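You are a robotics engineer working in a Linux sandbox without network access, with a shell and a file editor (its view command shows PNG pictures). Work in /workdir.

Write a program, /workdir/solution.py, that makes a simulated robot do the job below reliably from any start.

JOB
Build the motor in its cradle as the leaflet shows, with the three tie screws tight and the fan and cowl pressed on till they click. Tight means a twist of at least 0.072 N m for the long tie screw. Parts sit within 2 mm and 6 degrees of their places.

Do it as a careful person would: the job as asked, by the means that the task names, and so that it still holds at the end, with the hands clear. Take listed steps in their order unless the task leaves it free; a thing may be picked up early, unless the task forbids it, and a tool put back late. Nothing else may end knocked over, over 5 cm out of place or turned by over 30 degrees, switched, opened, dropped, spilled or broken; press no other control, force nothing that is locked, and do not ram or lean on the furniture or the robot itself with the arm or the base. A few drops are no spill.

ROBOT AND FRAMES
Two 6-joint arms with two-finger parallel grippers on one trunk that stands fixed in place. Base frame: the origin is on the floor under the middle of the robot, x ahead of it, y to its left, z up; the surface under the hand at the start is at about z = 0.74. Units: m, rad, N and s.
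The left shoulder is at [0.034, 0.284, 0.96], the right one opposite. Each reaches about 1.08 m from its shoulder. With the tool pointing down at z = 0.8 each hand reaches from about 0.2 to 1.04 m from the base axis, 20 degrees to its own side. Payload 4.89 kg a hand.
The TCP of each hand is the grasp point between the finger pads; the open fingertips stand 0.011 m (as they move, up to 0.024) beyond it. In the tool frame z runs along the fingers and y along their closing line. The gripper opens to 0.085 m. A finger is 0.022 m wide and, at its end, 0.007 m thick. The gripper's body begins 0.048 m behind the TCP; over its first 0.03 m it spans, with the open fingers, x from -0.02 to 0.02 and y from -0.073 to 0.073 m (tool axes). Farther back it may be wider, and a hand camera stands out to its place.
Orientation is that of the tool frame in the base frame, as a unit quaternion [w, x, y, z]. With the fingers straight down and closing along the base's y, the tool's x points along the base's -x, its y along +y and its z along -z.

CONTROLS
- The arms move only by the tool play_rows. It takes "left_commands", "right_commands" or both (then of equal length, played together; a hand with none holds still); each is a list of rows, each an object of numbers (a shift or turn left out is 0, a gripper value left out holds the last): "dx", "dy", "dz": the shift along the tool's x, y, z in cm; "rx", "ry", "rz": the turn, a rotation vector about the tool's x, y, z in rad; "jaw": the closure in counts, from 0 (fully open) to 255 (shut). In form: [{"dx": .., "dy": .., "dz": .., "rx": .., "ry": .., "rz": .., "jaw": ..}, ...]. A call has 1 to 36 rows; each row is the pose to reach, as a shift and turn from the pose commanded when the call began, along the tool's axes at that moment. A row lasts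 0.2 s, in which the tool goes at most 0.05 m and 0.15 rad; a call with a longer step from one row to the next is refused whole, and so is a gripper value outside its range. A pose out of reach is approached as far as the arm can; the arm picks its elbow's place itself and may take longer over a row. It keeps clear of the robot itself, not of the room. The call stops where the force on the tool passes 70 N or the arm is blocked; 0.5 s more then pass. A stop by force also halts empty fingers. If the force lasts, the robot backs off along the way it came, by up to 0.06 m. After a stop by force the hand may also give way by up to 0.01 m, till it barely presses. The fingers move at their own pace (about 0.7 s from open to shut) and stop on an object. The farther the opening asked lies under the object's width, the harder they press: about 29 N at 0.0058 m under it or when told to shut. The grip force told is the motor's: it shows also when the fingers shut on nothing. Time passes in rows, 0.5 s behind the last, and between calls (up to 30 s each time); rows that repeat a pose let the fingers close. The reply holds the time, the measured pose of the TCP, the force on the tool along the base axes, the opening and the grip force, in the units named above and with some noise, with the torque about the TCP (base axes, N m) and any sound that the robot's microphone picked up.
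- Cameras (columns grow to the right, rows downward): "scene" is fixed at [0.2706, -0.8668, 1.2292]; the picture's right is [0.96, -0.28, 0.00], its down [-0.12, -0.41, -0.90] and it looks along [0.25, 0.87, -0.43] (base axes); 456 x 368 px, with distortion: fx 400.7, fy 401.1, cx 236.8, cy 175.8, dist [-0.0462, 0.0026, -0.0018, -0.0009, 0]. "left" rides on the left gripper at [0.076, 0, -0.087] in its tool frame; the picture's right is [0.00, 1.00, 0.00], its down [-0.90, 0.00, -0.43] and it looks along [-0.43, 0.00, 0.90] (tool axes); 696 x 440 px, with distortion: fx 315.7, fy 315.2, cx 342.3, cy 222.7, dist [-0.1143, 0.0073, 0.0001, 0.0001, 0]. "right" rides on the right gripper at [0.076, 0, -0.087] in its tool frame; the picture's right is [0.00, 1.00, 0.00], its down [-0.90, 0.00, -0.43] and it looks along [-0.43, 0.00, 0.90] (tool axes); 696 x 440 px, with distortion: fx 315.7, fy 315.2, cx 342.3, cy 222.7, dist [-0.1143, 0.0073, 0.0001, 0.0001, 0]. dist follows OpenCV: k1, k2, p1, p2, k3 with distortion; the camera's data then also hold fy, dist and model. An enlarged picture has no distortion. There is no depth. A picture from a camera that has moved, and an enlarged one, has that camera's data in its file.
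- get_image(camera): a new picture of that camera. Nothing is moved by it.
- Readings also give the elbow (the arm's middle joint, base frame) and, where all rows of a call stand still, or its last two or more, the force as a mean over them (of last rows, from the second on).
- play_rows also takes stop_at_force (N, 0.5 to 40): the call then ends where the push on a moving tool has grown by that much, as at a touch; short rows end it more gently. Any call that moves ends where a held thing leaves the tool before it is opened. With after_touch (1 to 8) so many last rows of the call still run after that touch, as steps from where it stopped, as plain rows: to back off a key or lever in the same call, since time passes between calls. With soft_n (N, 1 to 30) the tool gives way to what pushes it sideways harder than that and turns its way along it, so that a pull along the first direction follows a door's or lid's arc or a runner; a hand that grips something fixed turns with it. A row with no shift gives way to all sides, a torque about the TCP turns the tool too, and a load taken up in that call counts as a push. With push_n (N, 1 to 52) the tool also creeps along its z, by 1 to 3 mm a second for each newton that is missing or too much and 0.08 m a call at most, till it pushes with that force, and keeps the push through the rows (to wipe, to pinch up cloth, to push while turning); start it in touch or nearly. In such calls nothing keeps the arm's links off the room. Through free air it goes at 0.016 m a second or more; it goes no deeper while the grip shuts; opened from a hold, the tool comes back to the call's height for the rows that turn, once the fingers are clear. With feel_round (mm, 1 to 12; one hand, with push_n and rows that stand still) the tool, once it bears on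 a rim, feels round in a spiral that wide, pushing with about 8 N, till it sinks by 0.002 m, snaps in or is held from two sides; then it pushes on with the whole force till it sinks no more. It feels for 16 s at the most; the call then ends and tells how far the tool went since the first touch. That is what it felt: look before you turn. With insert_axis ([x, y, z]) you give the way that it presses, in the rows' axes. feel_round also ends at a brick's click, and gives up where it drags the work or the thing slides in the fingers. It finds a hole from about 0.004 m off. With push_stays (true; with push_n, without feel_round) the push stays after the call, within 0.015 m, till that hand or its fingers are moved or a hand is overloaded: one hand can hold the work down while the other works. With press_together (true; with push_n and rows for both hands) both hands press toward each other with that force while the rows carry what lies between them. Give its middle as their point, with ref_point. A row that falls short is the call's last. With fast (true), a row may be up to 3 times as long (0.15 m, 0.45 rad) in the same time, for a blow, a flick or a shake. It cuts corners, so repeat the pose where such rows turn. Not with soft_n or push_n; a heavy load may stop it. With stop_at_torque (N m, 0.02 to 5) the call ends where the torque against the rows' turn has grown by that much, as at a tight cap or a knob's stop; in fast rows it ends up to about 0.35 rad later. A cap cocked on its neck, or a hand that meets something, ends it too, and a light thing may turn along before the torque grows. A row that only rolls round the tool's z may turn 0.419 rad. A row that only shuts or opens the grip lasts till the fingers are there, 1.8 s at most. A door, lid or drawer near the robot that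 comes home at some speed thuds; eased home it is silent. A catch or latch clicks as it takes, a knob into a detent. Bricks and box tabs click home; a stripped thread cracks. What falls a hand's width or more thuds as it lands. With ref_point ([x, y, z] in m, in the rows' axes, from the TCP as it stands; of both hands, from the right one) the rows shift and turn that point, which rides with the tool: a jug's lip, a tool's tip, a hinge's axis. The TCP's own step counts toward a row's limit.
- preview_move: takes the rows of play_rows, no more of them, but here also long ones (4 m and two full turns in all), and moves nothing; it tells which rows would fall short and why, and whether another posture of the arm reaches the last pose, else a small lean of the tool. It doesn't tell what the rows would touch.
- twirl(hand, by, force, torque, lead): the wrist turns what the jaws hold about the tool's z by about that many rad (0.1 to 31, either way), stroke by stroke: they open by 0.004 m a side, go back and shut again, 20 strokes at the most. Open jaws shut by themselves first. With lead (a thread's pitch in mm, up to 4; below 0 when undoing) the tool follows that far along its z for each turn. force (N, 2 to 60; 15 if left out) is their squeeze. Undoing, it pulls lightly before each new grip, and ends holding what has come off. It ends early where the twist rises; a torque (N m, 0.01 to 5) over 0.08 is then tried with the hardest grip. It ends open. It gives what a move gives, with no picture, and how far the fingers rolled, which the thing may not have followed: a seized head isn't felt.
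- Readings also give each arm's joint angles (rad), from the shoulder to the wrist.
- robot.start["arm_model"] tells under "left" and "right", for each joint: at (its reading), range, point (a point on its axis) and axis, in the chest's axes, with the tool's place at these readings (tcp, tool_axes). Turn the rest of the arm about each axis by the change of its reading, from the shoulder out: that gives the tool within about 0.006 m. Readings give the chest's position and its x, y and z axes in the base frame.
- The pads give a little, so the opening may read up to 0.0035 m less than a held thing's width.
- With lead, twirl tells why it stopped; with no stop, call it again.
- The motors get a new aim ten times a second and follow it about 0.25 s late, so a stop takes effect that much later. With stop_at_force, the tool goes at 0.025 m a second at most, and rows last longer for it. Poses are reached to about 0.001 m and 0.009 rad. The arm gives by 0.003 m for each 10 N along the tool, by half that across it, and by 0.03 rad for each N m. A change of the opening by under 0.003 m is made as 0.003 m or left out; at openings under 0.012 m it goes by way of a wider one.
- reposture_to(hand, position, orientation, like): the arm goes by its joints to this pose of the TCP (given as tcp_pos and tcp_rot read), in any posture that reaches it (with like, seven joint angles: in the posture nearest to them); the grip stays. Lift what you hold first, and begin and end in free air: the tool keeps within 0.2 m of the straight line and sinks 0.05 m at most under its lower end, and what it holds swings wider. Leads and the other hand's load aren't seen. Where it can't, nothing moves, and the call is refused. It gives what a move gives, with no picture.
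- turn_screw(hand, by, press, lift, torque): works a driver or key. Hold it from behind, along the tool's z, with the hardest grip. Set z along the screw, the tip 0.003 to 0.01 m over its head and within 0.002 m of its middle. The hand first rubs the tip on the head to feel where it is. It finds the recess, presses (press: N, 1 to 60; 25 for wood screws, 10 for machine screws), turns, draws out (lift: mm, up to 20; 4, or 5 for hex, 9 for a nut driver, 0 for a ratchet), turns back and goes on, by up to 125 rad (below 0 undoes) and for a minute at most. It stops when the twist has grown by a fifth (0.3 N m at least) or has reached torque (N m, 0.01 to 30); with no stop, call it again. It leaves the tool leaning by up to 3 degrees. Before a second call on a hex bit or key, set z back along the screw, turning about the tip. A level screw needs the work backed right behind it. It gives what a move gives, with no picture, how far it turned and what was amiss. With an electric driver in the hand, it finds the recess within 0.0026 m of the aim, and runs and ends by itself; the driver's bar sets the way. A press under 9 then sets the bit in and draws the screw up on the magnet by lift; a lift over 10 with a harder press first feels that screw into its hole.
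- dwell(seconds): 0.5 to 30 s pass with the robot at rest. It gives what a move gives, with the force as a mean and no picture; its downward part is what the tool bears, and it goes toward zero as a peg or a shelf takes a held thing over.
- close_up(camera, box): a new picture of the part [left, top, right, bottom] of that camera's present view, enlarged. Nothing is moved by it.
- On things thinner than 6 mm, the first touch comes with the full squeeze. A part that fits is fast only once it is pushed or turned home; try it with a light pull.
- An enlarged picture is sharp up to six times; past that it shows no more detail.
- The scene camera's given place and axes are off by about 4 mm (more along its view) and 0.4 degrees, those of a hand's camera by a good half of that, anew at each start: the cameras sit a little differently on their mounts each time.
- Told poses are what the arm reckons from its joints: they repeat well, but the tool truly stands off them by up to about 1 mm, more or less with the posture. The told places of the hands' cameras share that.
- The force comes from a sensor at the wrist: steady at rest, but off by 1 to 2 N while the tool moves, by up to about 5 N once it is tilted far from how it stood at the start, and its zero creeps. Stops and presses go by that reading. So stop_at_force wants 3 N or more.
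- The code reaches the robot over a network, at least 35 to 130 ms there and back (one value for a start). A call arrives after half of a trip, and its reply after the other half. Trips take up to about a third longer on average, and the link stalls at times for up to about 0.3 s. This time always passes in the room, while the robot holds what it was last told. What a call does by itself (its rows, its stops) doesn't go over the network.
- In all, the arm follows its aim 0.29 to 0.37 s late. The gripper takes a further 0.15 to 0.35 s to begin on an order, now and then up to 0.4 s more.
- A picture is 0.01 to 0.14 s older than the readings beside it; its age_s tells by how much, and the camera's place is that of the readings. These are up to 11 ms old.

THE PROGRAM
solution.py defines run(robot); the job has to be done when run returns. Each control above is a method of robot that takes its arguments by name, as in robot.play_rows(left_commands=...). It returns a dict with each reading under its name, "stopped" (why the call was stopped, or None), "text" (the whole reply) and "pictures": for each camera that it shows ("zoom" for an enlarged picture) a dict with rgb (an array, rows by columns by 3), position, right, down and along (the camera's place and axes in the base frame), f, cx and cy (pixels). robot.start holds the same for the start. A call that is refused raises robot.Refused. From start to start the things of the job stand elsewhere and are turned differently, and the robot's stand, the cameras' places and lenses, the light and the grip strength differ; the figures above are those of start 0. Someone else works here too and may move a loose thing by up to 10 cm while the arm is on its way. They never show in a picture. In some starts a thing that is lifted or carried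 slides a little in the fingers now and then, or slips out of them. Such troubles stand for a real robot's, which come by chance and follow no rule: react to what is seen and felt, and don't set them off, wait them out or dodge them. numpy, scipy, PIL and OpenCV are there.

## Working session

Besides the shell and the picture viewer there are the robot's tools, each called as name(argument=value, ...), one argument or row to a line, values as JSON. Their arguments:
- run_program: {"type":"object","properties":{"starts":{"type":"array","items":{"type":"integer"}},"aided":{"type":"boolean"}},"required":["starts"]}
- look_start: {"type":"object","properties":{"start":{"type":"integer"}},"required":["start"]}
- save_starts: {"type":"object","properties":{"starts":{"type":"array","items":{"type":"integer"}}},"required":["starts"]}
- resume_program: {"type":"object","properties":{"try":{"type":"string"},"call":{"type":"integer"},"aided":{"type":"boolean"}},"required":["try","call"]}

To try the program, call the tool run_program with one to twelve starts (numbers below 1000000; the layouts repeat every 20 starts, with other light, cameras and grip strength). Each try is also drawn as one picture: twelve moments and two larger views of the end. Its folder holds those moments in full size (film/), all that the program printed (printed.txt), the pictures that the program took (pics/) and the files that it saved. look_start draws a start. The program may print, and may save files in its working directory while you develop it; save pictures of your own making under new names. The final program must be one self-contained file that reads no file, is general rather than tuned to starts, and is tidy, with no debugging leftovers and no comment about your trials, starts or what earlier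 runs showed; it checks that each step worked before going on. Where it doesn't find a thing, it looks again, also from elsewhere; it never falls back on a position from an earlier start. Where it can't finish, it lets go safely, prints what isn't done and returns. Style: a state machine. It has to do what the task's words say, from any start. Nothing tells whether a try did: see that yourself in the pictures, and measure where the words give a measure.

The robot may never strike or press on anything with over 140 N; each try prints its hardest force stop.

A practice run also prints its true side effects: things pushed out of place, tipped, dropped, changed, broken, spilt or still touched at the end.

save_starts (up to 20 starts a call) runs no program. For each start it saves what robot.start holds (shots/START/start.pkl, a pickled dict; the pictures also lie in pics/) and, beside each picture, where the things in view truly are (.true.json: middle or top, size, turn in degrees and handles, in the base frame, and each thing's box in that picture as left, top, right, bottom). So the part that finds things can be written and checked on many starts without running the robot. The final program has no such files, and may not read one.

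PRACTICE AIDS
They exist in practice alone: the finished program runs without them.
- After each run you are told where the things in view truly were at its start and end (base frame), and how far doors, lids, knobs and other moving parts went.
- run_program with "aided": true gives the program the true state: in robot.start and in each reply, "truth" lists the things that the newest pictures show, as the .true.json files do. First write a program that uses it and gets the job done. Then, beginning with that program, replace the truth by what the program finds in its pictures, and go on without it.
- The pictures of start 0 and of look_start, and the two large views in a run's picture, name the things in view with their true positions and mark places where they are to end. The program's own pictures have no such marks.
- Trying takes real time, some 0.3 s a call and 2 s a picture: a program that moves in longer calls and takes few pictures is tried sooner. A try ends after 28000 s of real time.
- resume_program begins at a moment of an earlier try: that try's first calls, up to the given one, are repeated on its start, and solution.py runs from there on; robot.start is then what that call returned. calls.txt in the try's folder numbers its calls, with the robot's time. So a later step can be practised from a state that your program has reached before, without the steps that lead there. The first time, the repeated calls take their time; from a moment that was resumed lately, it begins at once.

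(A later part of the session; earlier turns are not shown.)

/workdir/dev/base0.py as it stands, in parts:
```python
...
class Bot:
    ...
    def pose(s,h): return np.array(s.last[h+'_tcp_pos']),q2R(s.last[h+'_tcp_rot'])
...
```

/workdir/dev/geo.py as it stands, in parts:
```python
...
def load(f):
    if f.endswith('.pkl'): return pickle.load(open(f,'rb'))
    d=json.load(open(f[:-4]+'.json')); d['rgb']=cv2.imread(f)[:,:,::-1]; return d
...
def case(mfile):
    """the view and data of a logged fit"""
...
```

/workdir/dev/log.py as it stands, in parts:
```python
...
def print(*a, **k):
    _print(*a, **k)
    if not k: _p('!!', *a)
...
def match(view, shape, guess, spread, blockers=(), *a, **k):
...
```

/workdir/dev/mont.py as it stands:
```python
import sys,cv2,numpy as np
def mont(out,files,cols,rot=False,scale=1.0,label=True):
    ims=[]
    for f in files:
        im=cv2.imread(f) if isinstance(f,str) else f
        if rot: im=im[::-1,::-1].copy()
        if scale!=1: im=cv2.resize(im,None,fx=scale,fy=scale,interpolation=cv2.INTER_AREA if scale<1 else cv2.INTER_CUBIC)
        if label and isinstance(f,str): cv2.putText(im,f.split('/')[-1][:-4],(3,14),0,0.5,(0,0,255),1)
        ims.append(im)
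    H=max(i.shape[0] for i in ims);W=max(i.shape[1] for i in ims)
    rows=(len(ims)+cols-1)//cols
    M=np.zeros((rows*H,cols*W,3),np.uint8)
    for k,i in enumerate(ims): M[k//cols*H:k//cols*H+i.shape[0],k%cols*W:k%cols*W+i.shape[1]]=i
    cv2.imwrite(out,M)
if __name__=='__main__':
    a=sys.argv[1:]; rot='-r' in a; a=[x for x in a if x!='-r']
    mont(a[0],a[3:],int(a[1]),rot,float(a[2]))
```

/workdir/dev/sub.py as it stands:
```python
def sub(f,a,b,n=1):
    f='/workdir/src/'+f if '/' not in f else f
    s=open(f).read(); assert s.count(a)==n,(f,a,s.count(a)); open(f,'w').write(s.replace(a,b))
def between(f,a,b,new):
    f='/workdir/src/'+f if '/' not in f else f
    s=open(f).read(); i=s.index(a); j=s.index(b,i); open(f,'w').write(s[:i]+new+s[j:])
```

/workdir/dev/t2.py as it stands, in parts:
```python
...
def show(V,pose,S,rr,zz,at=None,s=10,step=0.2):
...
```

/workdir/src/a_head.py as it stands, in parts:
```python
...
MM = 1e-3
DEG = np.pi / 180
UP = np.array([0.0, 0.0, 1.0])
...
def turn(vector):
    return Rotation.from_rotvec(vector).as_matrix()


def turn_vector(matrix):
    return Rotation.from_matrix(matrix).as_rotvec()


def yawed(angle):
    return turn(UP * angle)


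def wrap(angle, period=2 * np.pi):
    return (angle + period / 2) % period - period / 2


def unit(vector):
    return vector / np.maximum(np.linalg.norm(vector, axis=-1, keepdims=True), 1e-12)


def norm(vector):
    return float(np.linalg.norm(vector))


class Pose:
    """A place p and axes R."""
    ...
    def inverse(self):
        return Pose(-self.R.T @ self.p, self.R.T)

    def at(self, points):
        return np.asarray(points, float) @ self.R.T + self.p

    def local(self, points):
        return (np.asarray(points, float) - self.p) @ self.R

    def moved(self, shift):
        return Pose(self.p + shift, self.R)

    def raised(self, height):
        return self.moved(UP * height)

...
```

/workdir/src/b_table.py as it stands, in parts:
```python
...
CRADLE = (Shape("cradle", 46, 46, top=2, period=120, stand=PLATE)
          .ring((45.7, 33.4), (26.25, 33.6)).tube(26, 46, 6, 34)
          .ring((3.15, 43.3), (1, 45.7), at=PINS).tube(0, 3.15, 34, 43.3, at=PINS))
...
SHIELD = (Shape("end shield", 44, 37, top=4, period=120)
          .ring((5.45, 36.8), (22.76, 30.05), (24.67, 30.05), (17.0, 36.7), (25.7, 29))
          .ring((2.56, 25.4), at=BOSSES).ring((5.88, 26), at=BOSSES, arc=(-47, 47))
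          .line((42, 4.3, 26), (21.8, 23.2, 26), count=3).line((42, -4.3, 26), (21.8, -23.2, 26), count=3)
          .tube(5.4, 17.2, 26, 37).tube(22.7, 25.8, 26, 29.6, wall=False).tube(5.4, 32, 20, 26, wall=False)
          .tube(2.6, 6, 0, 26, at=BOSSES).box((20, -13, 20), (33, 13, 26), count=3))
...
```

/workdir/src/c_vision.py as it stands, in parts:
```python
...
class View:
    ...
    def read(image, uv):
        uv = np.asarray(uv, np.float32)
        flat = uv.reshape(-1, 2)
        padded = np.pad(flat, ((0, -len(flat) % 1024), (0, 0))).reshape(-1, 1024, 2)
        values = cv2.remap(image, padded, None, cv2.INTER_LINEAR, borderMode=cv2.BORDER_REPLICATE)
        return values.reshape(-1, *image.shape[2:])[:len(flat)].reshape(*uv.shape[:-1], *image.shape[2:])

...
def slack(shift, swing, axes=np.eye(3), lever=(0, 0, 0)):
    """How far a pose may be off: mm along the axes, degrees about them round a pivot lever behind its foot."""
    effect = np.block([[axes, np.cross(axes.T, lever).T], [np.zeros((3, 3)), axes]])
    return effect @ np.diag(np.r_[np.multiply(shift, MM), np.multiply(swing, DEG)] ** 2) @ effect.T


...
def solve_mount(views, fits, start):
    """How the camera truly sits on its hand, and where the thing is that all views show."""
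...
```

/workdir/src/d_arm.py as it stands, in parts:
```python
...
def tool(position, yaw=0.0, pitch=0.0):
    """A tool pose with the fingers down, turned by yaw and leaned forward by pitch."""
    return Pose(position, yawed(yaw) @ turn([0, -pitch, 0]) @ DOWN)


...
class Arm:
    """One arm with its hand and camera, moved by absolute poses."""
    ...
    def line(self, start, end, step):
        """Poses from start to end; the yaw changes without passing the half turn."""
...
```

View /workdir/v/a.png

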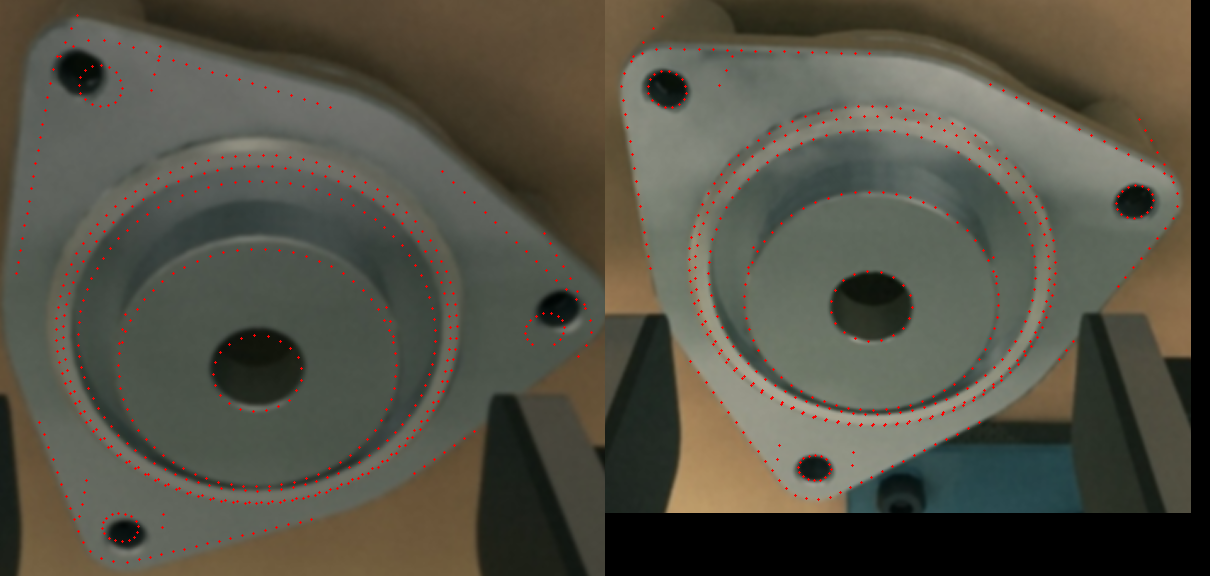

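```bash
cd /workdir/dev; python3 - <<'E'
from geo import *
import re
for f in sorted(glob.glob('/workdir/runs/032_start10/m0*.pkl'))[0:7]+sorted(glob.glob('/workdir/runs/032_start10/m0*.pkl'))[44:57]:
    v,m=case(f); g=m['fit']; S=m['shape']
    vs=[p.raised(z*MM) for z in range(-4,12,2) for p in ([g] if not S.period else [Pose(g.p,g.R@yawed(a*DEG)) for a in (-4,-2,0,2,4)])]
    b=match(v,S,g,slack((2,2,2),(0.3,0.3,3)),m['blockers'],reach=8*MM,variants=vs,tries=5)
    print(os.path.basename(f),'%.2f'%b.score,(b.pose.p-[0,0,.74])*1000,(b.pose.p-g.p)*1000,'yaw %.1f'%(b.pose.yaw/DEG),'dist %.0f'%(v.camera.local(b.pose.p)[2]*1000),'f %.0f'%v.f,v.size)
E
python3 -c "
import pickle
d=pickle.load(open('/workdir/shots/10/start.pkl','rb'))
for s in ('left','right'): print({k:v for k,v in d['pictures'][s].items() if k!='rgb'})"
```

```text
m001_calibrate_cradle.pkl 0.91 [452.3   25.36   9.1 ] [-0.95  0.57  5.88] yaw 0.0 dist 257 f 796 [696 441]
m002_calibrate_cradle.pkl 0.74 [452.46  25.47   9.12] [-1.42 -0.17  8.1 ] yaw 0.0 dist 217 f 713 [696 441]
m003_calibrate_cradle.pkl 0.69 [454.24  21.05   9.17] [ 0.02 -2.98  6.62] yaw 0.1 dist 231 f 789 [696 441]
m004_calibrate_cradle.pkl 0.82 [456.9   27.81   9.03] [-1.12  2.96  7.96] yaw 0.0 dist 224 f 732 [696 441]
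m005_calibrate_cradle.pkl 0.71 [456.96  20.99   9.02] [ 2.55 -3.14  7.06] yaw 0.1 dist 248 f 1016 [696 441]
m006_calibrate_cradle.pkl 0.57 [449.63  20.16   6.15] [-3.39 -3.68  4.81] yaw 0.1 dist 251 f 1162 [696 441]
m007_calibrate_cradle.pkl 0.58 [452.08  25.95   8.97] [-3.7  -0.09  6.41] yaw 0.1 dist 239 f 812 [696 441]
m045_carry_bearing.pkl 0.78 [454.74  25.09 154.97] [-0.1   0.01  0.13] yaw -0.5 dist 135 f 951 [696 441]
m046_check_bearing.pkl 0.71 [455.02  25.1  104.82] [-0.1   0.01  0.26] yaw -0.7 dist 197 f 1431 [696 441]
m047_locate_shield.pkl 0.72 [ 346.21 -109.77    7.1 ] [-3.05 -0.11  5.05] yaw -27.8 dist 204 f 672 [696 441]
m048_locate_shield.pkl 0.71 [ 345.8  -109.59    7.2 ] [-3.93 -0.15  5.05] yaw -27.8 dist 171 f 690 [696 441]
m049_carry_shield.pkl 0.69 [ 345.76 -110.59   17.06] [-4.54 -0.16  4.88] yaw -27.7 dist 153 f 669 [696 441]
m050_carry_rotor.pkl 0.45 [454.95  22.94  22.28] [-1.68 -0.87  6.32] yaw -0.2 dist 256 f 1460 [696 441]
m051_carry_shield.pkl 0.70 [452.55  20.89 141.04] [-3.36 -2.27  4.43] yaw 1.9 dist 153 f 664 [696 441]
m052_check_shield.pkl 0.69 [455.33  22.73  93.98] [-2.27 -1.17  3.47] yaw 1.5 dist 185 f 714 [696 441]
m053_locate_screw.pkl 0.47 [ 524.17 -166.46    6.31] [-0.62  0.51  1.36] yaw 0.0 dist 218 f 1180 [696 441]
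m054_locate_screw.pkl 0.42 [ 524.42 -166.51    6.32] [-0.6   0.58  1.35] yaw 0.0 dist 203 f 1292 [696 441]
m055_carry_screw.pkl 0.37 [ 524.56 -166.28   49.23] [ 1.68 -2.06 -2.4 ] yaw -2.7 dist 188 f 1146 [696 441]
m056_carry_shield.pkl 0.73 [454.09  23.92  93.96] [-0.4   0.    3.33] yaw 1.4 dist 182 f 596 [696 441]
m057_carry_screw.pkl 0.44 [494.86  23.69 121.41] [-0.87  0.11  0.86] yaw 59.7 dist 187 f 1136 [696 441]
{'position': array([0.6319, 0.2799, 1.1095]), 'right': array([-5.e-04,  1.e+00, -8.e-04]), 'down': array([9.030e-01, 8.000e-04, 4.298e-01]), 'along': array([ 4.298e-01, -6.000e-04, -9.030e-01]), 'f': 315.7, 'cx': 342.3, 'cy': 222.7, 'fy': 315.2, 'dist': array([-1.143e-01,  7.300e-03,  1.000e-04,  1.000e-04,  0.000e+00]), 'model': 'radial', 'age_s': 0.093}
{'position': array([ 0.5556, -0.3543,  1.1785]), 'right': array([-0.0018,  1.    , -0.0041]), 'down': array([0.9027, 0.0033, 0.4302]), 'along': array([ 0.4302, -0.003 , -0.9027]), 'f': 315.7, 'cx': 342.3, 'cy': 222.7, 'fy': 315.2, 'dist': array([-1.143e-01,  7.300e-03,  1.000e-04,  1.000e-04,  0.000e+00]), 'model': 'radial', 'age_s': 0.079}
```

```bash
cd /workdir/dev; python3 - <<'E'
import json,glob
print({json.load(open(f))['things'][0]['foot_top_z'][0] for f in glob.glob('/workdir/shots/*/pics/*scene.true.json')})
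from sub import *
between('c_vision.py','def solve_mount','def standing','''def solve_mount(views, fits, start):
    """How the camera truly sits on its hand, and where the thing is that all views show."""
    spread = np.array([2.5 * MM, 2.5 * MM, 5 * MM] + [0.005] * 3 + [0.01, 0.01, 1 * MM] + [0.002, 0.002, 0.2])
    wobble = np.diag(np.square([0.25 * MM] * 3 + [0.002] * 3))
    matrix, pull = np.diag(1 / spread ** 2), np.zeros(12)
    for view, fit in zip(views, fits):
        pose = view.told * view.camera.inverse() * fit.pose
        axes, swing = view.told.R, np.cross(np.eye(3), pose.p - view.told.p).T
        effect = np.hstack([-np.block([[axes, swing @ axes], [np.zeros((3, 3)), axes]]), np.eye(6)])
        weight = np.linalg.inv(np.linalg.inv(fit.firmness + np.eye(6)) + wobble)
        matrix += effect.T @ weight @ effect
        pull += effect.T @ weight @ np.r_[pose.p - start.p, turn_vector(pose.R @ start.R.T)]
    found = np.linalg.solve(matrix, pull)
    return Pose(found[:3], turn(found[3:6])), Pose(start.p + found[6:9], yawed(start.yaw + found[11]))


def calibrated(views, shape, start):
    """The camera's mount and the pose of a thing on the table; and how many of the views agree with them."""
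    mount, pose = Pose(), start
    for depths, reach in ((range(-12, 13, 3), 12 * MM), ((-2, 0, 2), 3 * MM)):
        fits = []
        for view in views:
            view.camera = view.told * mount
            variants = [pose.moved(unit(pose.p - view.camera.p) * depth * MM) for depth in depths]
            fits.append(match(view, shape, pose, slack((3, 3, 3), (0.3, 0.3, 3)), (), reach, variants, tries=5))
        sure = [k for k, fit in enumerate(fits) if fit.score > 0.5]
        mount, pose = solve_mount([views[k] for k in sure], [fits[k] for k in sure], Pose(start.p, pose.R))
    return mount, pose, len(sure)


''')
E
cat > t14.py <<'E'
from geo import *
import time
for s in (0,1,2,3,7,10):
  fs=sorted(glob.glob('/workdir/runs/032_start%d/m0*calibrate*.pkl'%s))
  for side,ff in (('R',fs[:7]),('L',fs[7:])):
    cs=[case(f) for f in ff]; views=[c[0] for c in cs]; g=cs[0][1]['guess']; g=Pose([*g.p[:2],0.74],yawed(g.yaw))
    t=time.time(); mount,pose,n=calibrated(views,CRADLE,g)
    sc=[];res=[]
    for v in views:
        v.camera=v.told*mount; f=match(v,CRADLE,pose,slack((1,1,1),(.1,.1,1)),(),2*MM); sc.append(f.score); res.append(norm(f.pose.p-pose.p)*1000)
    print(s,side,n,mount.p*1000,turn_vector(mount.R)*1000,(pose.p-[0,0,.74])*1000,np.array(sc),np.array(res).round(1),'%.1fs'%(time.time()-t))
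E
python3 t14.py
```

```text
{0.74}
0 R 7 [2.44 0.25 1.98] [ 3.55  1.88 -0.79] [455.85  25.28   0.41] [0.87 0.8  0.79 0.83 0.76 0.62 0.67] [0.1 0.1 0.1 0.2 0.2 0.4 0.1] 2.5s
0 L 7 [1.8  0.7  0.67] [-1.01 -1.11  0.36] [455.2   25.93   0.15] [0.87 0.81 0.88 0.85 0.8  0.61 0.61] [0.2 0.5 0.4 0.1 0.2 0.1 0.2] 2.2s
1 R 7 [-0.36 -0.07  3.09] [1.85 1.97 0.98] [454.09  25.03   0.62] [0.9  0.77 0.73 0.82 0.79 0.57 0.62] [0.4 0.4 0.1 0.1 0.1 0.2 0.1] 2.4s
1 L 7 [ 2.79  0.49 -0.54] [ 4.1   0.43 -2.04] [454.13  25.21   0.11] [0.87 0.78 0.85 0.83 0.82 0.63 0.6 ] [0.2 0.3 0.3 0.2 0.1 0.1 0.2] 2.5s
2 R 7 [-0.3   3.46 -1.17] [ 1.2  -3.42  5.91] [454.86  24.19   0.64] [0.89 0.75 0.71 0.81 0.71 0.61 0.61] [0.3 0.4 0.2 0.3 0.1 0.3 0.2] 2.6s
2 L 7 [-0.22 -0.12 -5.26] [ 2.28 -0.2  -2.79] [454.46  24.19  -0.14] [0.86 0.82 0.87 0.85 0.8  0.66 0.69] [0.2 0.3 0.2 0.1 0.3 0.1 0.2] 2.6s
3 R 7 [ 1.08 -0.87 -6.13] [1.46 2.33 2.8 ] [454.74  25.43   0.37] [0.87 0.82 0.8  0.82 0.8  0.63 0.65] [0.3 0.2 0.2 0.3 0.5 0.5 0.4] 2.4s
3 L 7 [-1.39  1.02 -1.62] [ 6.22 -0.25 -0.29] [454.34  25.34   0.46] [0.86 0.82 0.87 0.86 0.8  0.63 0.64] [0.1 0.2 0.4 0.1 0.5 0.3 0.5] 4.6s
7 R 7 [-0.48  2.15  0.9 ] [ 0.12 -1.28 -0.35] [455.13  23.43   0.57] [0.86 0.79 0.75 0.84 0.76 0.63 0.64] [0.1 0.2 0.1 0.4 0.3 0.3 0.3] 4.2s
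7 L 7 [-2.18 -1.7  -1.52] [ 5.32 -0.82 -3.07] [455.84  24.35   0.11] [0.85 0.82 0.88 0.85 0.81 0.61 0.64] [0.1 0.2 0.4 0.1 0.7 0.7 0.6] 3.0s
10 R 7 [-1.26 -0.42  9.59] [ 1.23 -0.34  2.73] [455.71  24.49   0.17] [0.91 0.73 0.69 0.81 0.71 0.57 0.58] [0.1 0.2 0.2 0.1 0.2 0.1 0.3] 2.7s
10 L 7 [1.16 1.27 0.97] [ 1.57  0.17 -0.88] [454.91  25.06  -0.07] [0.88 0.78 0.86 0.82 0.8  0.6  0.6 ] [0.3 0.2 0.5 0.2 0.2 0.4 0.2] 2.5s
```

```bash
cd /workdir/dev; cat > t15.py <<'E'
from geo import *
TIPS={'flange':14.8,'bearing':2.5,'stator':48,'rotor':105,'end shield':31}
for s in (0,1,2,3,7,10):
  fs=sorted(glob.glob('/workdir/runs/032_start%d/m0*calibrate*.pkl'%s)); M={}
  for side,ff in (('R',fs[:7]),('L',fs[7:])):
    cs=[case(f) for f in ff]; views=[c[0] for c in cs]; g=cs[0][1]['guess']; g=Pose([*g.p[:2],0.74],yawed(g.yaw))
    M[side]=calibrated(views,CRADLE,g)[0]
  out=[]
  for f in sorted(glob.glob('/workdir/runs/032_start%d/m0*carry*.pkl'%s)):
    v,m=case(f)
    if m['who']!='check_hold' or m['shape'].name not in TIPS: continue
    S=m['shape']; side='R' if S is SHIELD else 'L'; v.camera=v.told*M[side]; T=m['tool']; g=m['fit']
    b=match(v,S,g,slack((2,2,2),(0.3,0.3,3)),(),reach=6*MM,variants=[g.raised(z*MM) for z in (-9,-6,-3,0,3,6)],tries=5)
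    q=T.local(b.pose.at(UP*TIPS[S.name]*MM))*1000
    out.append('%s%s %.1f,%.1f'%(side,S.name.split()[-1][:3],q[1],q[2]))
  print(s,' | '.join(out))
E
python3 t15.py
```

```text
0 Lfla 0.8,23.4 | Lfla 0.7,23.1 | Lbea 0.1,23.4 | Lbea 0.3,23.6 | Lsta 0.4,18.6 | Lsta 0.5,18.4 | Lrot 0.5,23.6 | Lrot 0.7,23.6 | Lbea 0.2,23.7 | Lbea 0.3,23.8 | Rshi 0.5,23.3 | Rshi 0.3,25.7 | Rshi 8.3,35.2
1 Lfla 0.3,23.5 | Lfla -0.1,23.5 | Lbea 0.5,23.9 | Lbea -0.2,23.9 | Lsta 0.0,18.6 | Lsta -0.3,18.7 | Lrot -0.1,22.4 | Lrot 0.0,23.7 | Lbea 0.0,24.0 | Lbea -0.1,23.9 | Rshi 0.3,25.3 | Rshi 0.8,25.0
2 Lfla -1.0,21.9 | Lfla -0.8,22.1 | Lbea -0.7,22.9 | Lbea -0.8,23.4 | Lbea -1.0,23.0 | Lsta -0.6,17.9 | Lsta -0.7,18.3 | Lsta -0.9,27.4 | Lsta -0.7,27.3 | Lsta -0.6,26.7 | Lsta -0.8,26.4 | Lsta -0.6,26.8
3 Lfla 0.3,22.9 | Lfla 0.2,23.0 | Lbea 0.4,23.3 | Lbea 0.2,23.2 | Lsta 0.3,19.4 | Lsta 0.2,19.0 | Lrot 0.0,22.9 | Lrot 0.1,23.0 | Lbea 0.3,23.7 | Lbea -0.0,23.7 | Rshi 0.6,22.9 | Rshi 0.4,22.7
7 Lfla -0.3,23.9 | Lfla -0.6,23.2 | Lbea 0.3,23.5 | Lbea -0.7,23.1 | Lsta -0.8,18.7 | Lsta -0.9,18.6 | Lrot -1.3,23.0 | Lrot -1.0,22.8 | Lbea -0.6,24.0 | Lbea -0.5,25.7 | Rshi -0.6,23.6 | Rshi -0.5,23.5
10 Lfla 0.3,23.4 | Lfla 0.4,23.5 | Lbea 0.5,23.6 | Lbea 0.2,23.6 | Lsta 0.1,19.5 | Lsta 0.1,19.2 | Lrot 0.5,23.2 | Lrot 0.4,23.0 | Lbea 0.4,25.0 | Lbea 0.2,24.6 | Rshi 0.2,26.4 | Rshi -0.2,26.9
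```

```bash
cd /workdir/dev; cat > ik.py <<'E'
from geo import *
exec(open('/workdir/src/d_arm.py').read())
class IK:
    def __init__(s,start,side):
        m=start['arm_model'][side]; s.J=m['joints']; s.tcp=Pose(m['tcp'],np.array(m['tool_axes']).T)
        s.chest=Pose(start['chest position'],np.array(start['chest axes']).T); s.q0=np.array([j['at'] for j in s.J]); s.rng=np.array([j['range'] for j in s.J])
    def fk(s,q):
        T=s.chest; ax=[]; 
        for j,a in zip(s.J,q-s.q0):
            p=np.array(j['point']); w=np.array(j['axis']); ax.append((T.at(p),T.R@w)); R=turn(w*a); T=T*Pose(p-R@p,R)
        return T*s.tcp,ax
    def solve(s,q,goal):
        free=s.rng[:,1]-s.rng[:,0]>0.1
        for _ in range(30):
            T,ax=s.fk(q); e=np.r_[goal.p-T.p,turn_vector(goal.R@T.R.T)]
            J=np.array([np.r_[np.cross(w,T.p-p),w] for p,w in ax]).T*free
            if norm(e)<1e-4: break
            d=J.T@np.linalg.solve(J@J.T+1e-4*np.eye(6),e); q=q+d*min(1,0.3/norm(d))
        return q,norm(e)
    def path(s,goals):
        q=s.q0.copy(); P=s.fk(q)[0]; margin=9; fast=0
        for g in goals:
            for p in Arm.line(None,P,g,0.03):
                q2,e=s.solve(q,p); fast=max(fast,abs(q2-q).max()); q=q2
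                if e>1e-3: return None
                free=s.rng[:,1]-s.rng[:,0]>0.1
                margin=min(margin,np.minimum(q-s.rng[:,0],s.rng[:,1]-q)[free].min())
            P=g
        return q,margin,fast
E
python3 - <<'E'
from ik import *
st=load('/workdir/shots/0/start.pkl'); m=st['arm_model']['left']
print(m.keys())
for s in ('left','right'):
  for j in st['arm_model'][s]['joints']: print(j)
print(m['tcp'],m['tool_axes'],[k for k in st if 'chest' in k])
E
```

```text
dict_keys(['at', 'range', 'point', 'axis', 'slides', 'tcp', 'tool_axes'])Traceback (most recent call last):
  File "<stdin>", line 5, in <module>
KeyError: 'joints'
```

```bash
cd /workdir/dev; sed -i "s/s.J=m\['joints'\]/s.J=[dict(at=a,range=b,point=c,axis=d) for a,b,c,d in zip(m['at'],m['range'],m['point'],m['axis'])]/" ik.py; python3 - <<'E'
from ik import *
st=load('/workdir/shots/0/start.pkl')
for s in ('left','right'):
  print({k:np.round(np.array(v,float),2).tolist() for k,v in st['arm_model'][s].items() if k in ('range','at','tool_axes')})
K=IK(st,'left'); print(K.fk(K.q0)[0].p,st['left_tcp_pos'],K.fk(K.q0)[0].R.round(2).tolist())
for side,sg in (('left',1),('right',-1)):
 K=IK(st,side)
 for H in ((0.40,0.2,0.98),(0.48,0.2,0.98),(0.45,0.12,0.98),(0.55,0.22,0.98)):
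  H=np.array(H)*[1,sg,1]; out=[]
  for th in (90,-90,135,-135):
   for d in (-135,-112,-90,-67,-45,0):
    yaw=wrap((d*sg+(180 if th<0 else 0))*DEG)
    r=K.path([tool(H*[1,1,0]+[0,0,1.1]),tool(H,yaw),tool(H,yaw,th*DEG)])
    if r and r[1]>0: out.append('th%d d%d m%.2f f%.2f q5 %.1f'%(th,d,r[1],r[2],r[0][5]))
  print(side,H,' | '.join(out))
E
```

```text
{'at': [0.19, 0.34, 0.0, 1.42, 1.76, 1.57, 0.19], 'range': [[-2.97, 2.97], [-1.66, 1.95], [0.0, 0.0], [0.03, 2.86], [-1.15, 4.76], [-2.97, 2.97], [-3.05, 3.05]], 'tool_axes': [[-1.0, -0.0, 0.0], [-0.0, 1.0, 0.0], [-0.0, 0.0, -1.0]]}
{'at': [-0.12, 0.4, 0.0, 1.46, 1.86, 1.57, -0.12], 'range': [[-2.97, 2.97], [-1.66, 1.95], [0.0, 0.0], [0.03, 2.86], [-1.15, 4.76], [-2.97, 2.97], [-3.05, 3.05]], 'tool_axes': [[-1.0, 0.0, -0.0], [0.0, 1.0, -0.0], [0.0, -0.0, -1.0]]}
[0.65 0.17 1.04] [0.6498, 0.1705, 1.0444] [[-1.0, -0.0, -0.0], [-0.0, 1.0, 0.0], [0.0, 0.0, -1.0]]
left [0.4  0.2  0.98] th-90 d-135 m0.70 f0.13 q5 1.0 | th-90 d-112 m0.68 f0.15 q5 0.7 | th-90 d-90 m0.47 f0.26 q5 0.5 | th-90 d-67 m0.16 f0.63 q5 0.2 | th-135 d-135 m0.70 f0.13 q5 1.1 | th-135 d-112 m0.68 f0.16 q5 0.9 | th-135 d-90 m0.47 f0.27 q5 0.8 | th-135 d-67 m0.15 f0.71 q5 0.8
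left [0.48 0.2  0.98] th-90 d-135 m0.86 f0.13 q5 0.9 | th-90 d-112 m0.86 f0.17 q5 0.7 | th-90 d-90 m0.63 f0.32 q5 0.4 | th-90 d-67 m0.24 f1.64 q5 0.0 | th135 d-67 m0.22 f1.45 q5 -0.8 | th-135 d-135 m0.86 f0.14 q5 1.1 | th-135 d-112 m0.86 f0.18 q5 0.9 | th-135 d-90 m0.64 f0.35 q5 0.8 | th-135 d-67 m0.22 f1.45 q5 -0.8
left [0.45 0.12 0.98] th90 d-67 m0.02 f0.59 q5 0.2 | th90 d0 m0.10 f0.27 q5 2.3 | th-90 d-135 m0.90 f0.15 q5 0.8 | th-90 d-112 m0.82 f0.23 q5 0.5 | th-90 d-90 m0.51 f0.59 q5 0.2 | th-135 d-135 m0.90 f0.15 q5 1.0 | th-135 d-112 m0.82 f0.25 q5 0.9 | th-135 d-90 m0.51 f0.66 q5 0.8
left [0.55 0.22 0.98] th90 d-67 m0.40 f0.14 q5 -0.0 | th90 d-45 m0.06 f0.36 q5 0.4 | th90 d0 m0.05 f0.27 q5 1.8 | th-90 d-135 m1.00 f0.14 q5 0.9 | th-90 d-112 m1.00 f0.18 q5 0.7 | th-90 d-90 m0.81 f0.34 q5 0.4 | th-90 d-67 m0.40 f0.14 q5 -0.0 | th135 d-67 m0.40 f0.14 q5 -0.8 | th-135 d-135 m0.80 f0.15 q5 1.1 | th-135 d-112 m0.86 f0.19 q5 0.9 | th-135 d-90 m0.81 f0.36 q5 0.8 | th-135 d-67 m0.40 f0.14 q5 -0.8
right [ 0.4  -0.2   0.98] th-90 d-135 m0.70 f0.13 q5 1.0 | th-90 d-112 m0.68 f0.15 q5 0.7 | th-90 d-90 m0.47 f0.26 q5 0.5 | th-90 d-67 m0.16 f0.63 q5 0.2 | th-135 d-135 m0.70 f0.13 q5 1.1 | th-135 d-112 m0.68 f0.16 q5 0.9 | th-135 d-90 m0.47 f0.27 q5 0.8 | th-135 d-67 m0.15 f0.70 q5 0.8
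right [ 0.48 -0.2   0.98] th-90 d-135 m0.86 f0.13 q5 0.9 | th-90 d-112 m0.86 f0.17 q5 0.7 | th-90 d-90 m0.63 f0.32 q5 0.4 | th-90 d-67 m0.24 f1.64 q5 0.0 | th135 d-67 m0.22 f1.46 q5 -0.8 | th-135 d-135 m0.86 f0.14 q5 1.1 | th-135 d-112 m0.86 f0.18 q5 0.9 | th-135 d-90 m0.64 f0.35 q5 0.8 | th-135 d-67 m0.22 f1.46 q5 -0.8
right [ 0.45 -0.12  0.98] th90 d-67 m0.02 f0.59 q5 0.2 | th90 d0 m0.10 f0.27 q5 2.3 | th-90 d-135 m0.90 f0.15 q5 0.8 | th-90 d-112 m0.82 f0.23 q5 0.5 | th-90 d-90 m0.51 f0.59 q5 0.2 | th-135 d-135 m0.90 f0.15 q5 1.0 | th-135 d-112 m0.82 f0.25 q5 0.9 | th-135 d-90 m0.51 f0.66 q5 0.8
right [ 0.55 -0.22  0.98] th90 d-67 m0.40 f0.14 q5 -0.0 | th90 d-45 m0.06 f0.36 q5 0.4 | th90 d0 m0.05 f0.27 q5 1.8 | th-90 d-135 m1.00 f0.14 q5 0.9 | th-90 d-112 m1.00 f0.18 q5 0.7 | th-90 d-90 m0.81 f0.34 q5 0.4 | th-90 d-67 m0.40 f0.14 q5 -0.0 | th135 d-67 m0.40 f0.14 q5 -0.8 | th-135 d-135 m0.80 f0.15 q5 1.1 | th-135 d-112 m0.86 f0.19 q5 0.9 | th-135 d-90 m0.81 f0.36 q5 0.8 | th-135 d-67 m0.40 f0.14 q5 -0.8
```

```bash
cd /workdir/dev; python3 - <<'E'
from ik import *
st=load('/workdir/shots/0/start.pkl'); K=IK(st,'left'); T=IK(st,'right')
for H in ((0.33,0.10,0.96),(0.33,0.15,0.96),(0.36,0.15,0.96),(0.40,0.17,0.96),(0.33,0.15,1.12),(0.28,0.1,1.12)):
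  H=np.array(H); out=[]
  for th in (-90,-135):
   for yaw in (45,55,68):
    r=K.path([tool(H*[1,1,0]+[0,0,1.1]),tool(H,yaw*DEG),tool(H,yaw*DEG,th*DEG)])
    out.append('th%d y%d m%.2f f%.2f'%(th,yaw,r[1],r[2]) if r else '-')
  top=[h for h in np.arange(0.95,1.4,0.02) if (lambda r:r and r[1]>0)(T.path([tool([0.4,-0.2,1.1]),tool([H[0],H[1],h])]))]
  print(H,' | '.join(out),'taker up to %.2f'%max(top))
r=K.path([tool([.33,.15,1.1]),tool([.33,.15,.96],55*DEG),tool([.33,.15,.96],55*DEG,-90*DEG)]); print([p.round(2).tolist() for p,w in K.fk(r[0])[1]])
r=K.path([tool([.33,.15,1.1]),tool([.33,.15,1.1],55*DEG),tool([.33,.15,1.1],55*DEG,-135*DEG)]); print([p.round(2).tolist() for p,w in K.fk(r[0])[1]])
import json
for s in range(20):
  t=[x for x in json.load(open(glob.glob('/workdir/shots/%d/pics/*scene.true.json'%s)[0]))['things'] if x['name']=='leaflet']
  if t: print(t[0]['centre'][:2],t[0]['yaw'],end=' ')
E
```

```text
[0.33 0.1  0.96] th-90 y45 m0.69 f0.14 | th-90 y55 m0.64 f0.17 | th-90 y68 m0.51 f0.24 | th-135 y45 m0.69 f0.15 | th-135 y55 m0.64 f0.19 | th-135 y68 m0.51 f0.26 taker up to 1.37
[0.33 0.15 0.96] th-90 y45 m0.61 f0.13 | th-90 y55 m0.60 f0.14 | th-90 y68 m0.51 f0.18 | th-135 y45 m0.61 f0.13 | th-135 y55 m0.60 f0.14 | th-135 y68 m0.51 f0.19 taker up to 1.35
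[0.36 0.15 0.96] th-90 y45 m0.66 f0.13 | th-90 y55 m0.66 f0.14 | th-90 y68 m0.57 f0.18 | th-135 y45 m0.66 f0.13 | th-135 y55 m0.66 f0.15 | th-135 y68 m0.57 f0.20 taker up to 1.33
[0.4  0.17 0.96] th-90 y45 m0.70 f0.13 | th-90 y55 m0.70 f0.14 | th-90 y68 m0.65 f0.17 | th-135 y45 m0.70 f0.13 | th-135 y55 m0.70 f0.14 | th-135 y68 m0.65 f0.19 taker up to 1.29
[0.33 0.15 1.12] th-90 y45 m0.92 f0.13 | th-90 y55 m0.92 f0.14 | th-90 y68 m0.82 f0.18 | th-135 y45 m0.92 f0.13 | th-135 y55 m0.90 f0.14 | th-135 y68 m0.79 f0.19 taker up to 1.35
[0.28 0.1  1.12] th-90 y45 m0.93 f0.14 | th-90 y55 m0.86 f0.17 | th-90 y68 m0.73 f0.23 | th-135 y45 m0.92 f0.15 | th-135 y55 m0.83 f0.18 | th-135 y68 m0.71 f0.25 taker up to 1.39
[[0.06, 0.42, 0.96], [0.08, 0.28, 0.96], [0.08, 0.28, 0.96], [0.2, 0.43, 1.36], [0.45, 0.47, 1.06], [0.47, 0.35, 1.06], [0.41, 0.27, 0.96]]
[[0.06, 0.42, 0.96], [0.06, 0.28, 0.96], [0.06, 0.28, 0.96], [0.3, 0.42, 1.31], [0.51, 0.42, 0.98], [0.51, 0.29, 0.98], [0.39, 0.23, 1.0]]
[0.784, 0.003] -85.0 [0.754, 0.113] -72.0 [0.773, 0.046] -94.0 [0.767, 0.086] -97.0 [0.759, 0.033] -94.0 [0.772, 0.149] -91.0 [0.737, 0.075] -91.0 [0.776, -0.046] -91.0 [0.797, -0.005] -89.0 [0.814, -0.006] -92.0 [0.763, 0.139] -95.0 [0.76, 0.049] -107.0 [0.784, 0.0] -87.0 [0.762, -0.019] -97.0 [0.755, -0.026] -93.0 [0.793, 0.071] -83.0 [0.735, 0.115] -98.0 [0.771, 0.078] -87.0 [0.744, 0.034] -71.0 [0.798, 0.026] -95.0 
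```

```bash
cd /workdir; for s in 0 1 2 3 7 10; do grep -h "^    \[('" runs/032_start$s/log.txt | head -1 | grep -o "('tie screw[^)]*)[^)]*)" | tr '\n' ' '; grep -h -m1 "== calibrate" runs/032_start$s/log.txt; done; grep -h -o "heard[^|]*" runs/0*/log.txt | sort | uniq -c; grep -h "turn_screw" runs/02*/log.txt | tail -4 | cut -c1-420; python3 dev/mont.py v/a.png 3 0.6 runs/032_start3/pics/*zoom.png 2>/dev/null; python3 dev/mont.py v/a.png 3 0.6 $(ls runs/032_start3/pics/*zoom.png | head -6)
```

```text
('tie screw', '(524.3 -200.4 3.0)', 0.47) ('tie screw', '(524.3 -162.8 3.0)', 0.46) ('tie screw', '(524.2 -125.2 3.0)', 0.46) == calibrate flange  (call 11, t 20)
('tie screw', '(523.0 -203.8 3.0)', 0.53) ('tie screw', '(523.1 -166.1 3.0)', 0.52) ('tie screw', '(523.3 -128.3 3.0)', 0.52) == calibrate flange  (call 11, t 21)
('tie screw', '(522.2 -159.7 3.0)', 0.53) ('tie screw', '(522.4 -122.3 3.0)', 0.53) ('tie screw', '(522.0 -197.0 2.9)', 0.53) == calibrate flange  (call 11, t 20)
('tie screw', '(317.4 323.8 2.8)', 0.55) ('tie screw', '(526.4 -162.5 3.0)', 0.55) ('tie screw', '(526.3 -200.3 3.0)', 0.53) == calibrate flange  (call 11, t 21)
('tie screw', '(351.2 210.0 2.9)', 0.5) ('tie screw', '(346.2 368.0 2.9)', 0.5) ('tie screw', '(355.9 -69.5 3.0)', 0.36) == calibrate flange  (call 11, t 18)
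('tie screw', '(523.2 -167.0 3.1)', 0.55) ('tie screw', '(523.3 -129.0 3.1)', 0.54) ('tie screw', '(523.2 -205.0 3.0)', 0.52) == calibrate flange  (call 11, t 20)
      2 heard: snap 
  #274 t727 r turn_screw n0 {'by': 60, 'press': 10, 'lift': 4, 'torque': 0.12} -> (435.4 58.1 287.5) h47.0 lean(2.2 1.6) F[-0.9, 0.2, 0.9] M[-0.06, -0.11, -0.01] w29.6 g29 turned: 3.665 | stopped: the twist has grown
  #311 t846 r turn_screw n0 {'by': 60, 'press': 10, 'lift': 4, 'torque': 0.12} -> (436.5 57.6 291.9) h-91.9 lean(-0.0 -0.3) F[-0.5, -0.6, -1.4] M[0.1, -0.07, -0.01] w29.9 g28 turned: 12.113
  #313 t853 r turn_screw n0 {'by': 60, 'press': 10, 'lift': 4, 'torque': 0.12} -> (436.5 57.7 286.9) h66.7 lean(0.3 -0.1) F[-0.3, -0.1, 0.8] M[0.07, -0.04, -0.02] w29.9 g29 turned: 0.087 | stopped: the twist has grown
  #323 t882 r turn_screw n0 {'by': 60, 'press': 10, 'lift': 4, 'torque': 0.12} -> (436.9 57.8 287.1) h40.2 lean(0.3 -0.0) F[-0.5, -1.0, 0.8] M[0.15, -0.02, 0.02] w29.9 g28 turned: 0.052 | stopped: the twist has grown
```

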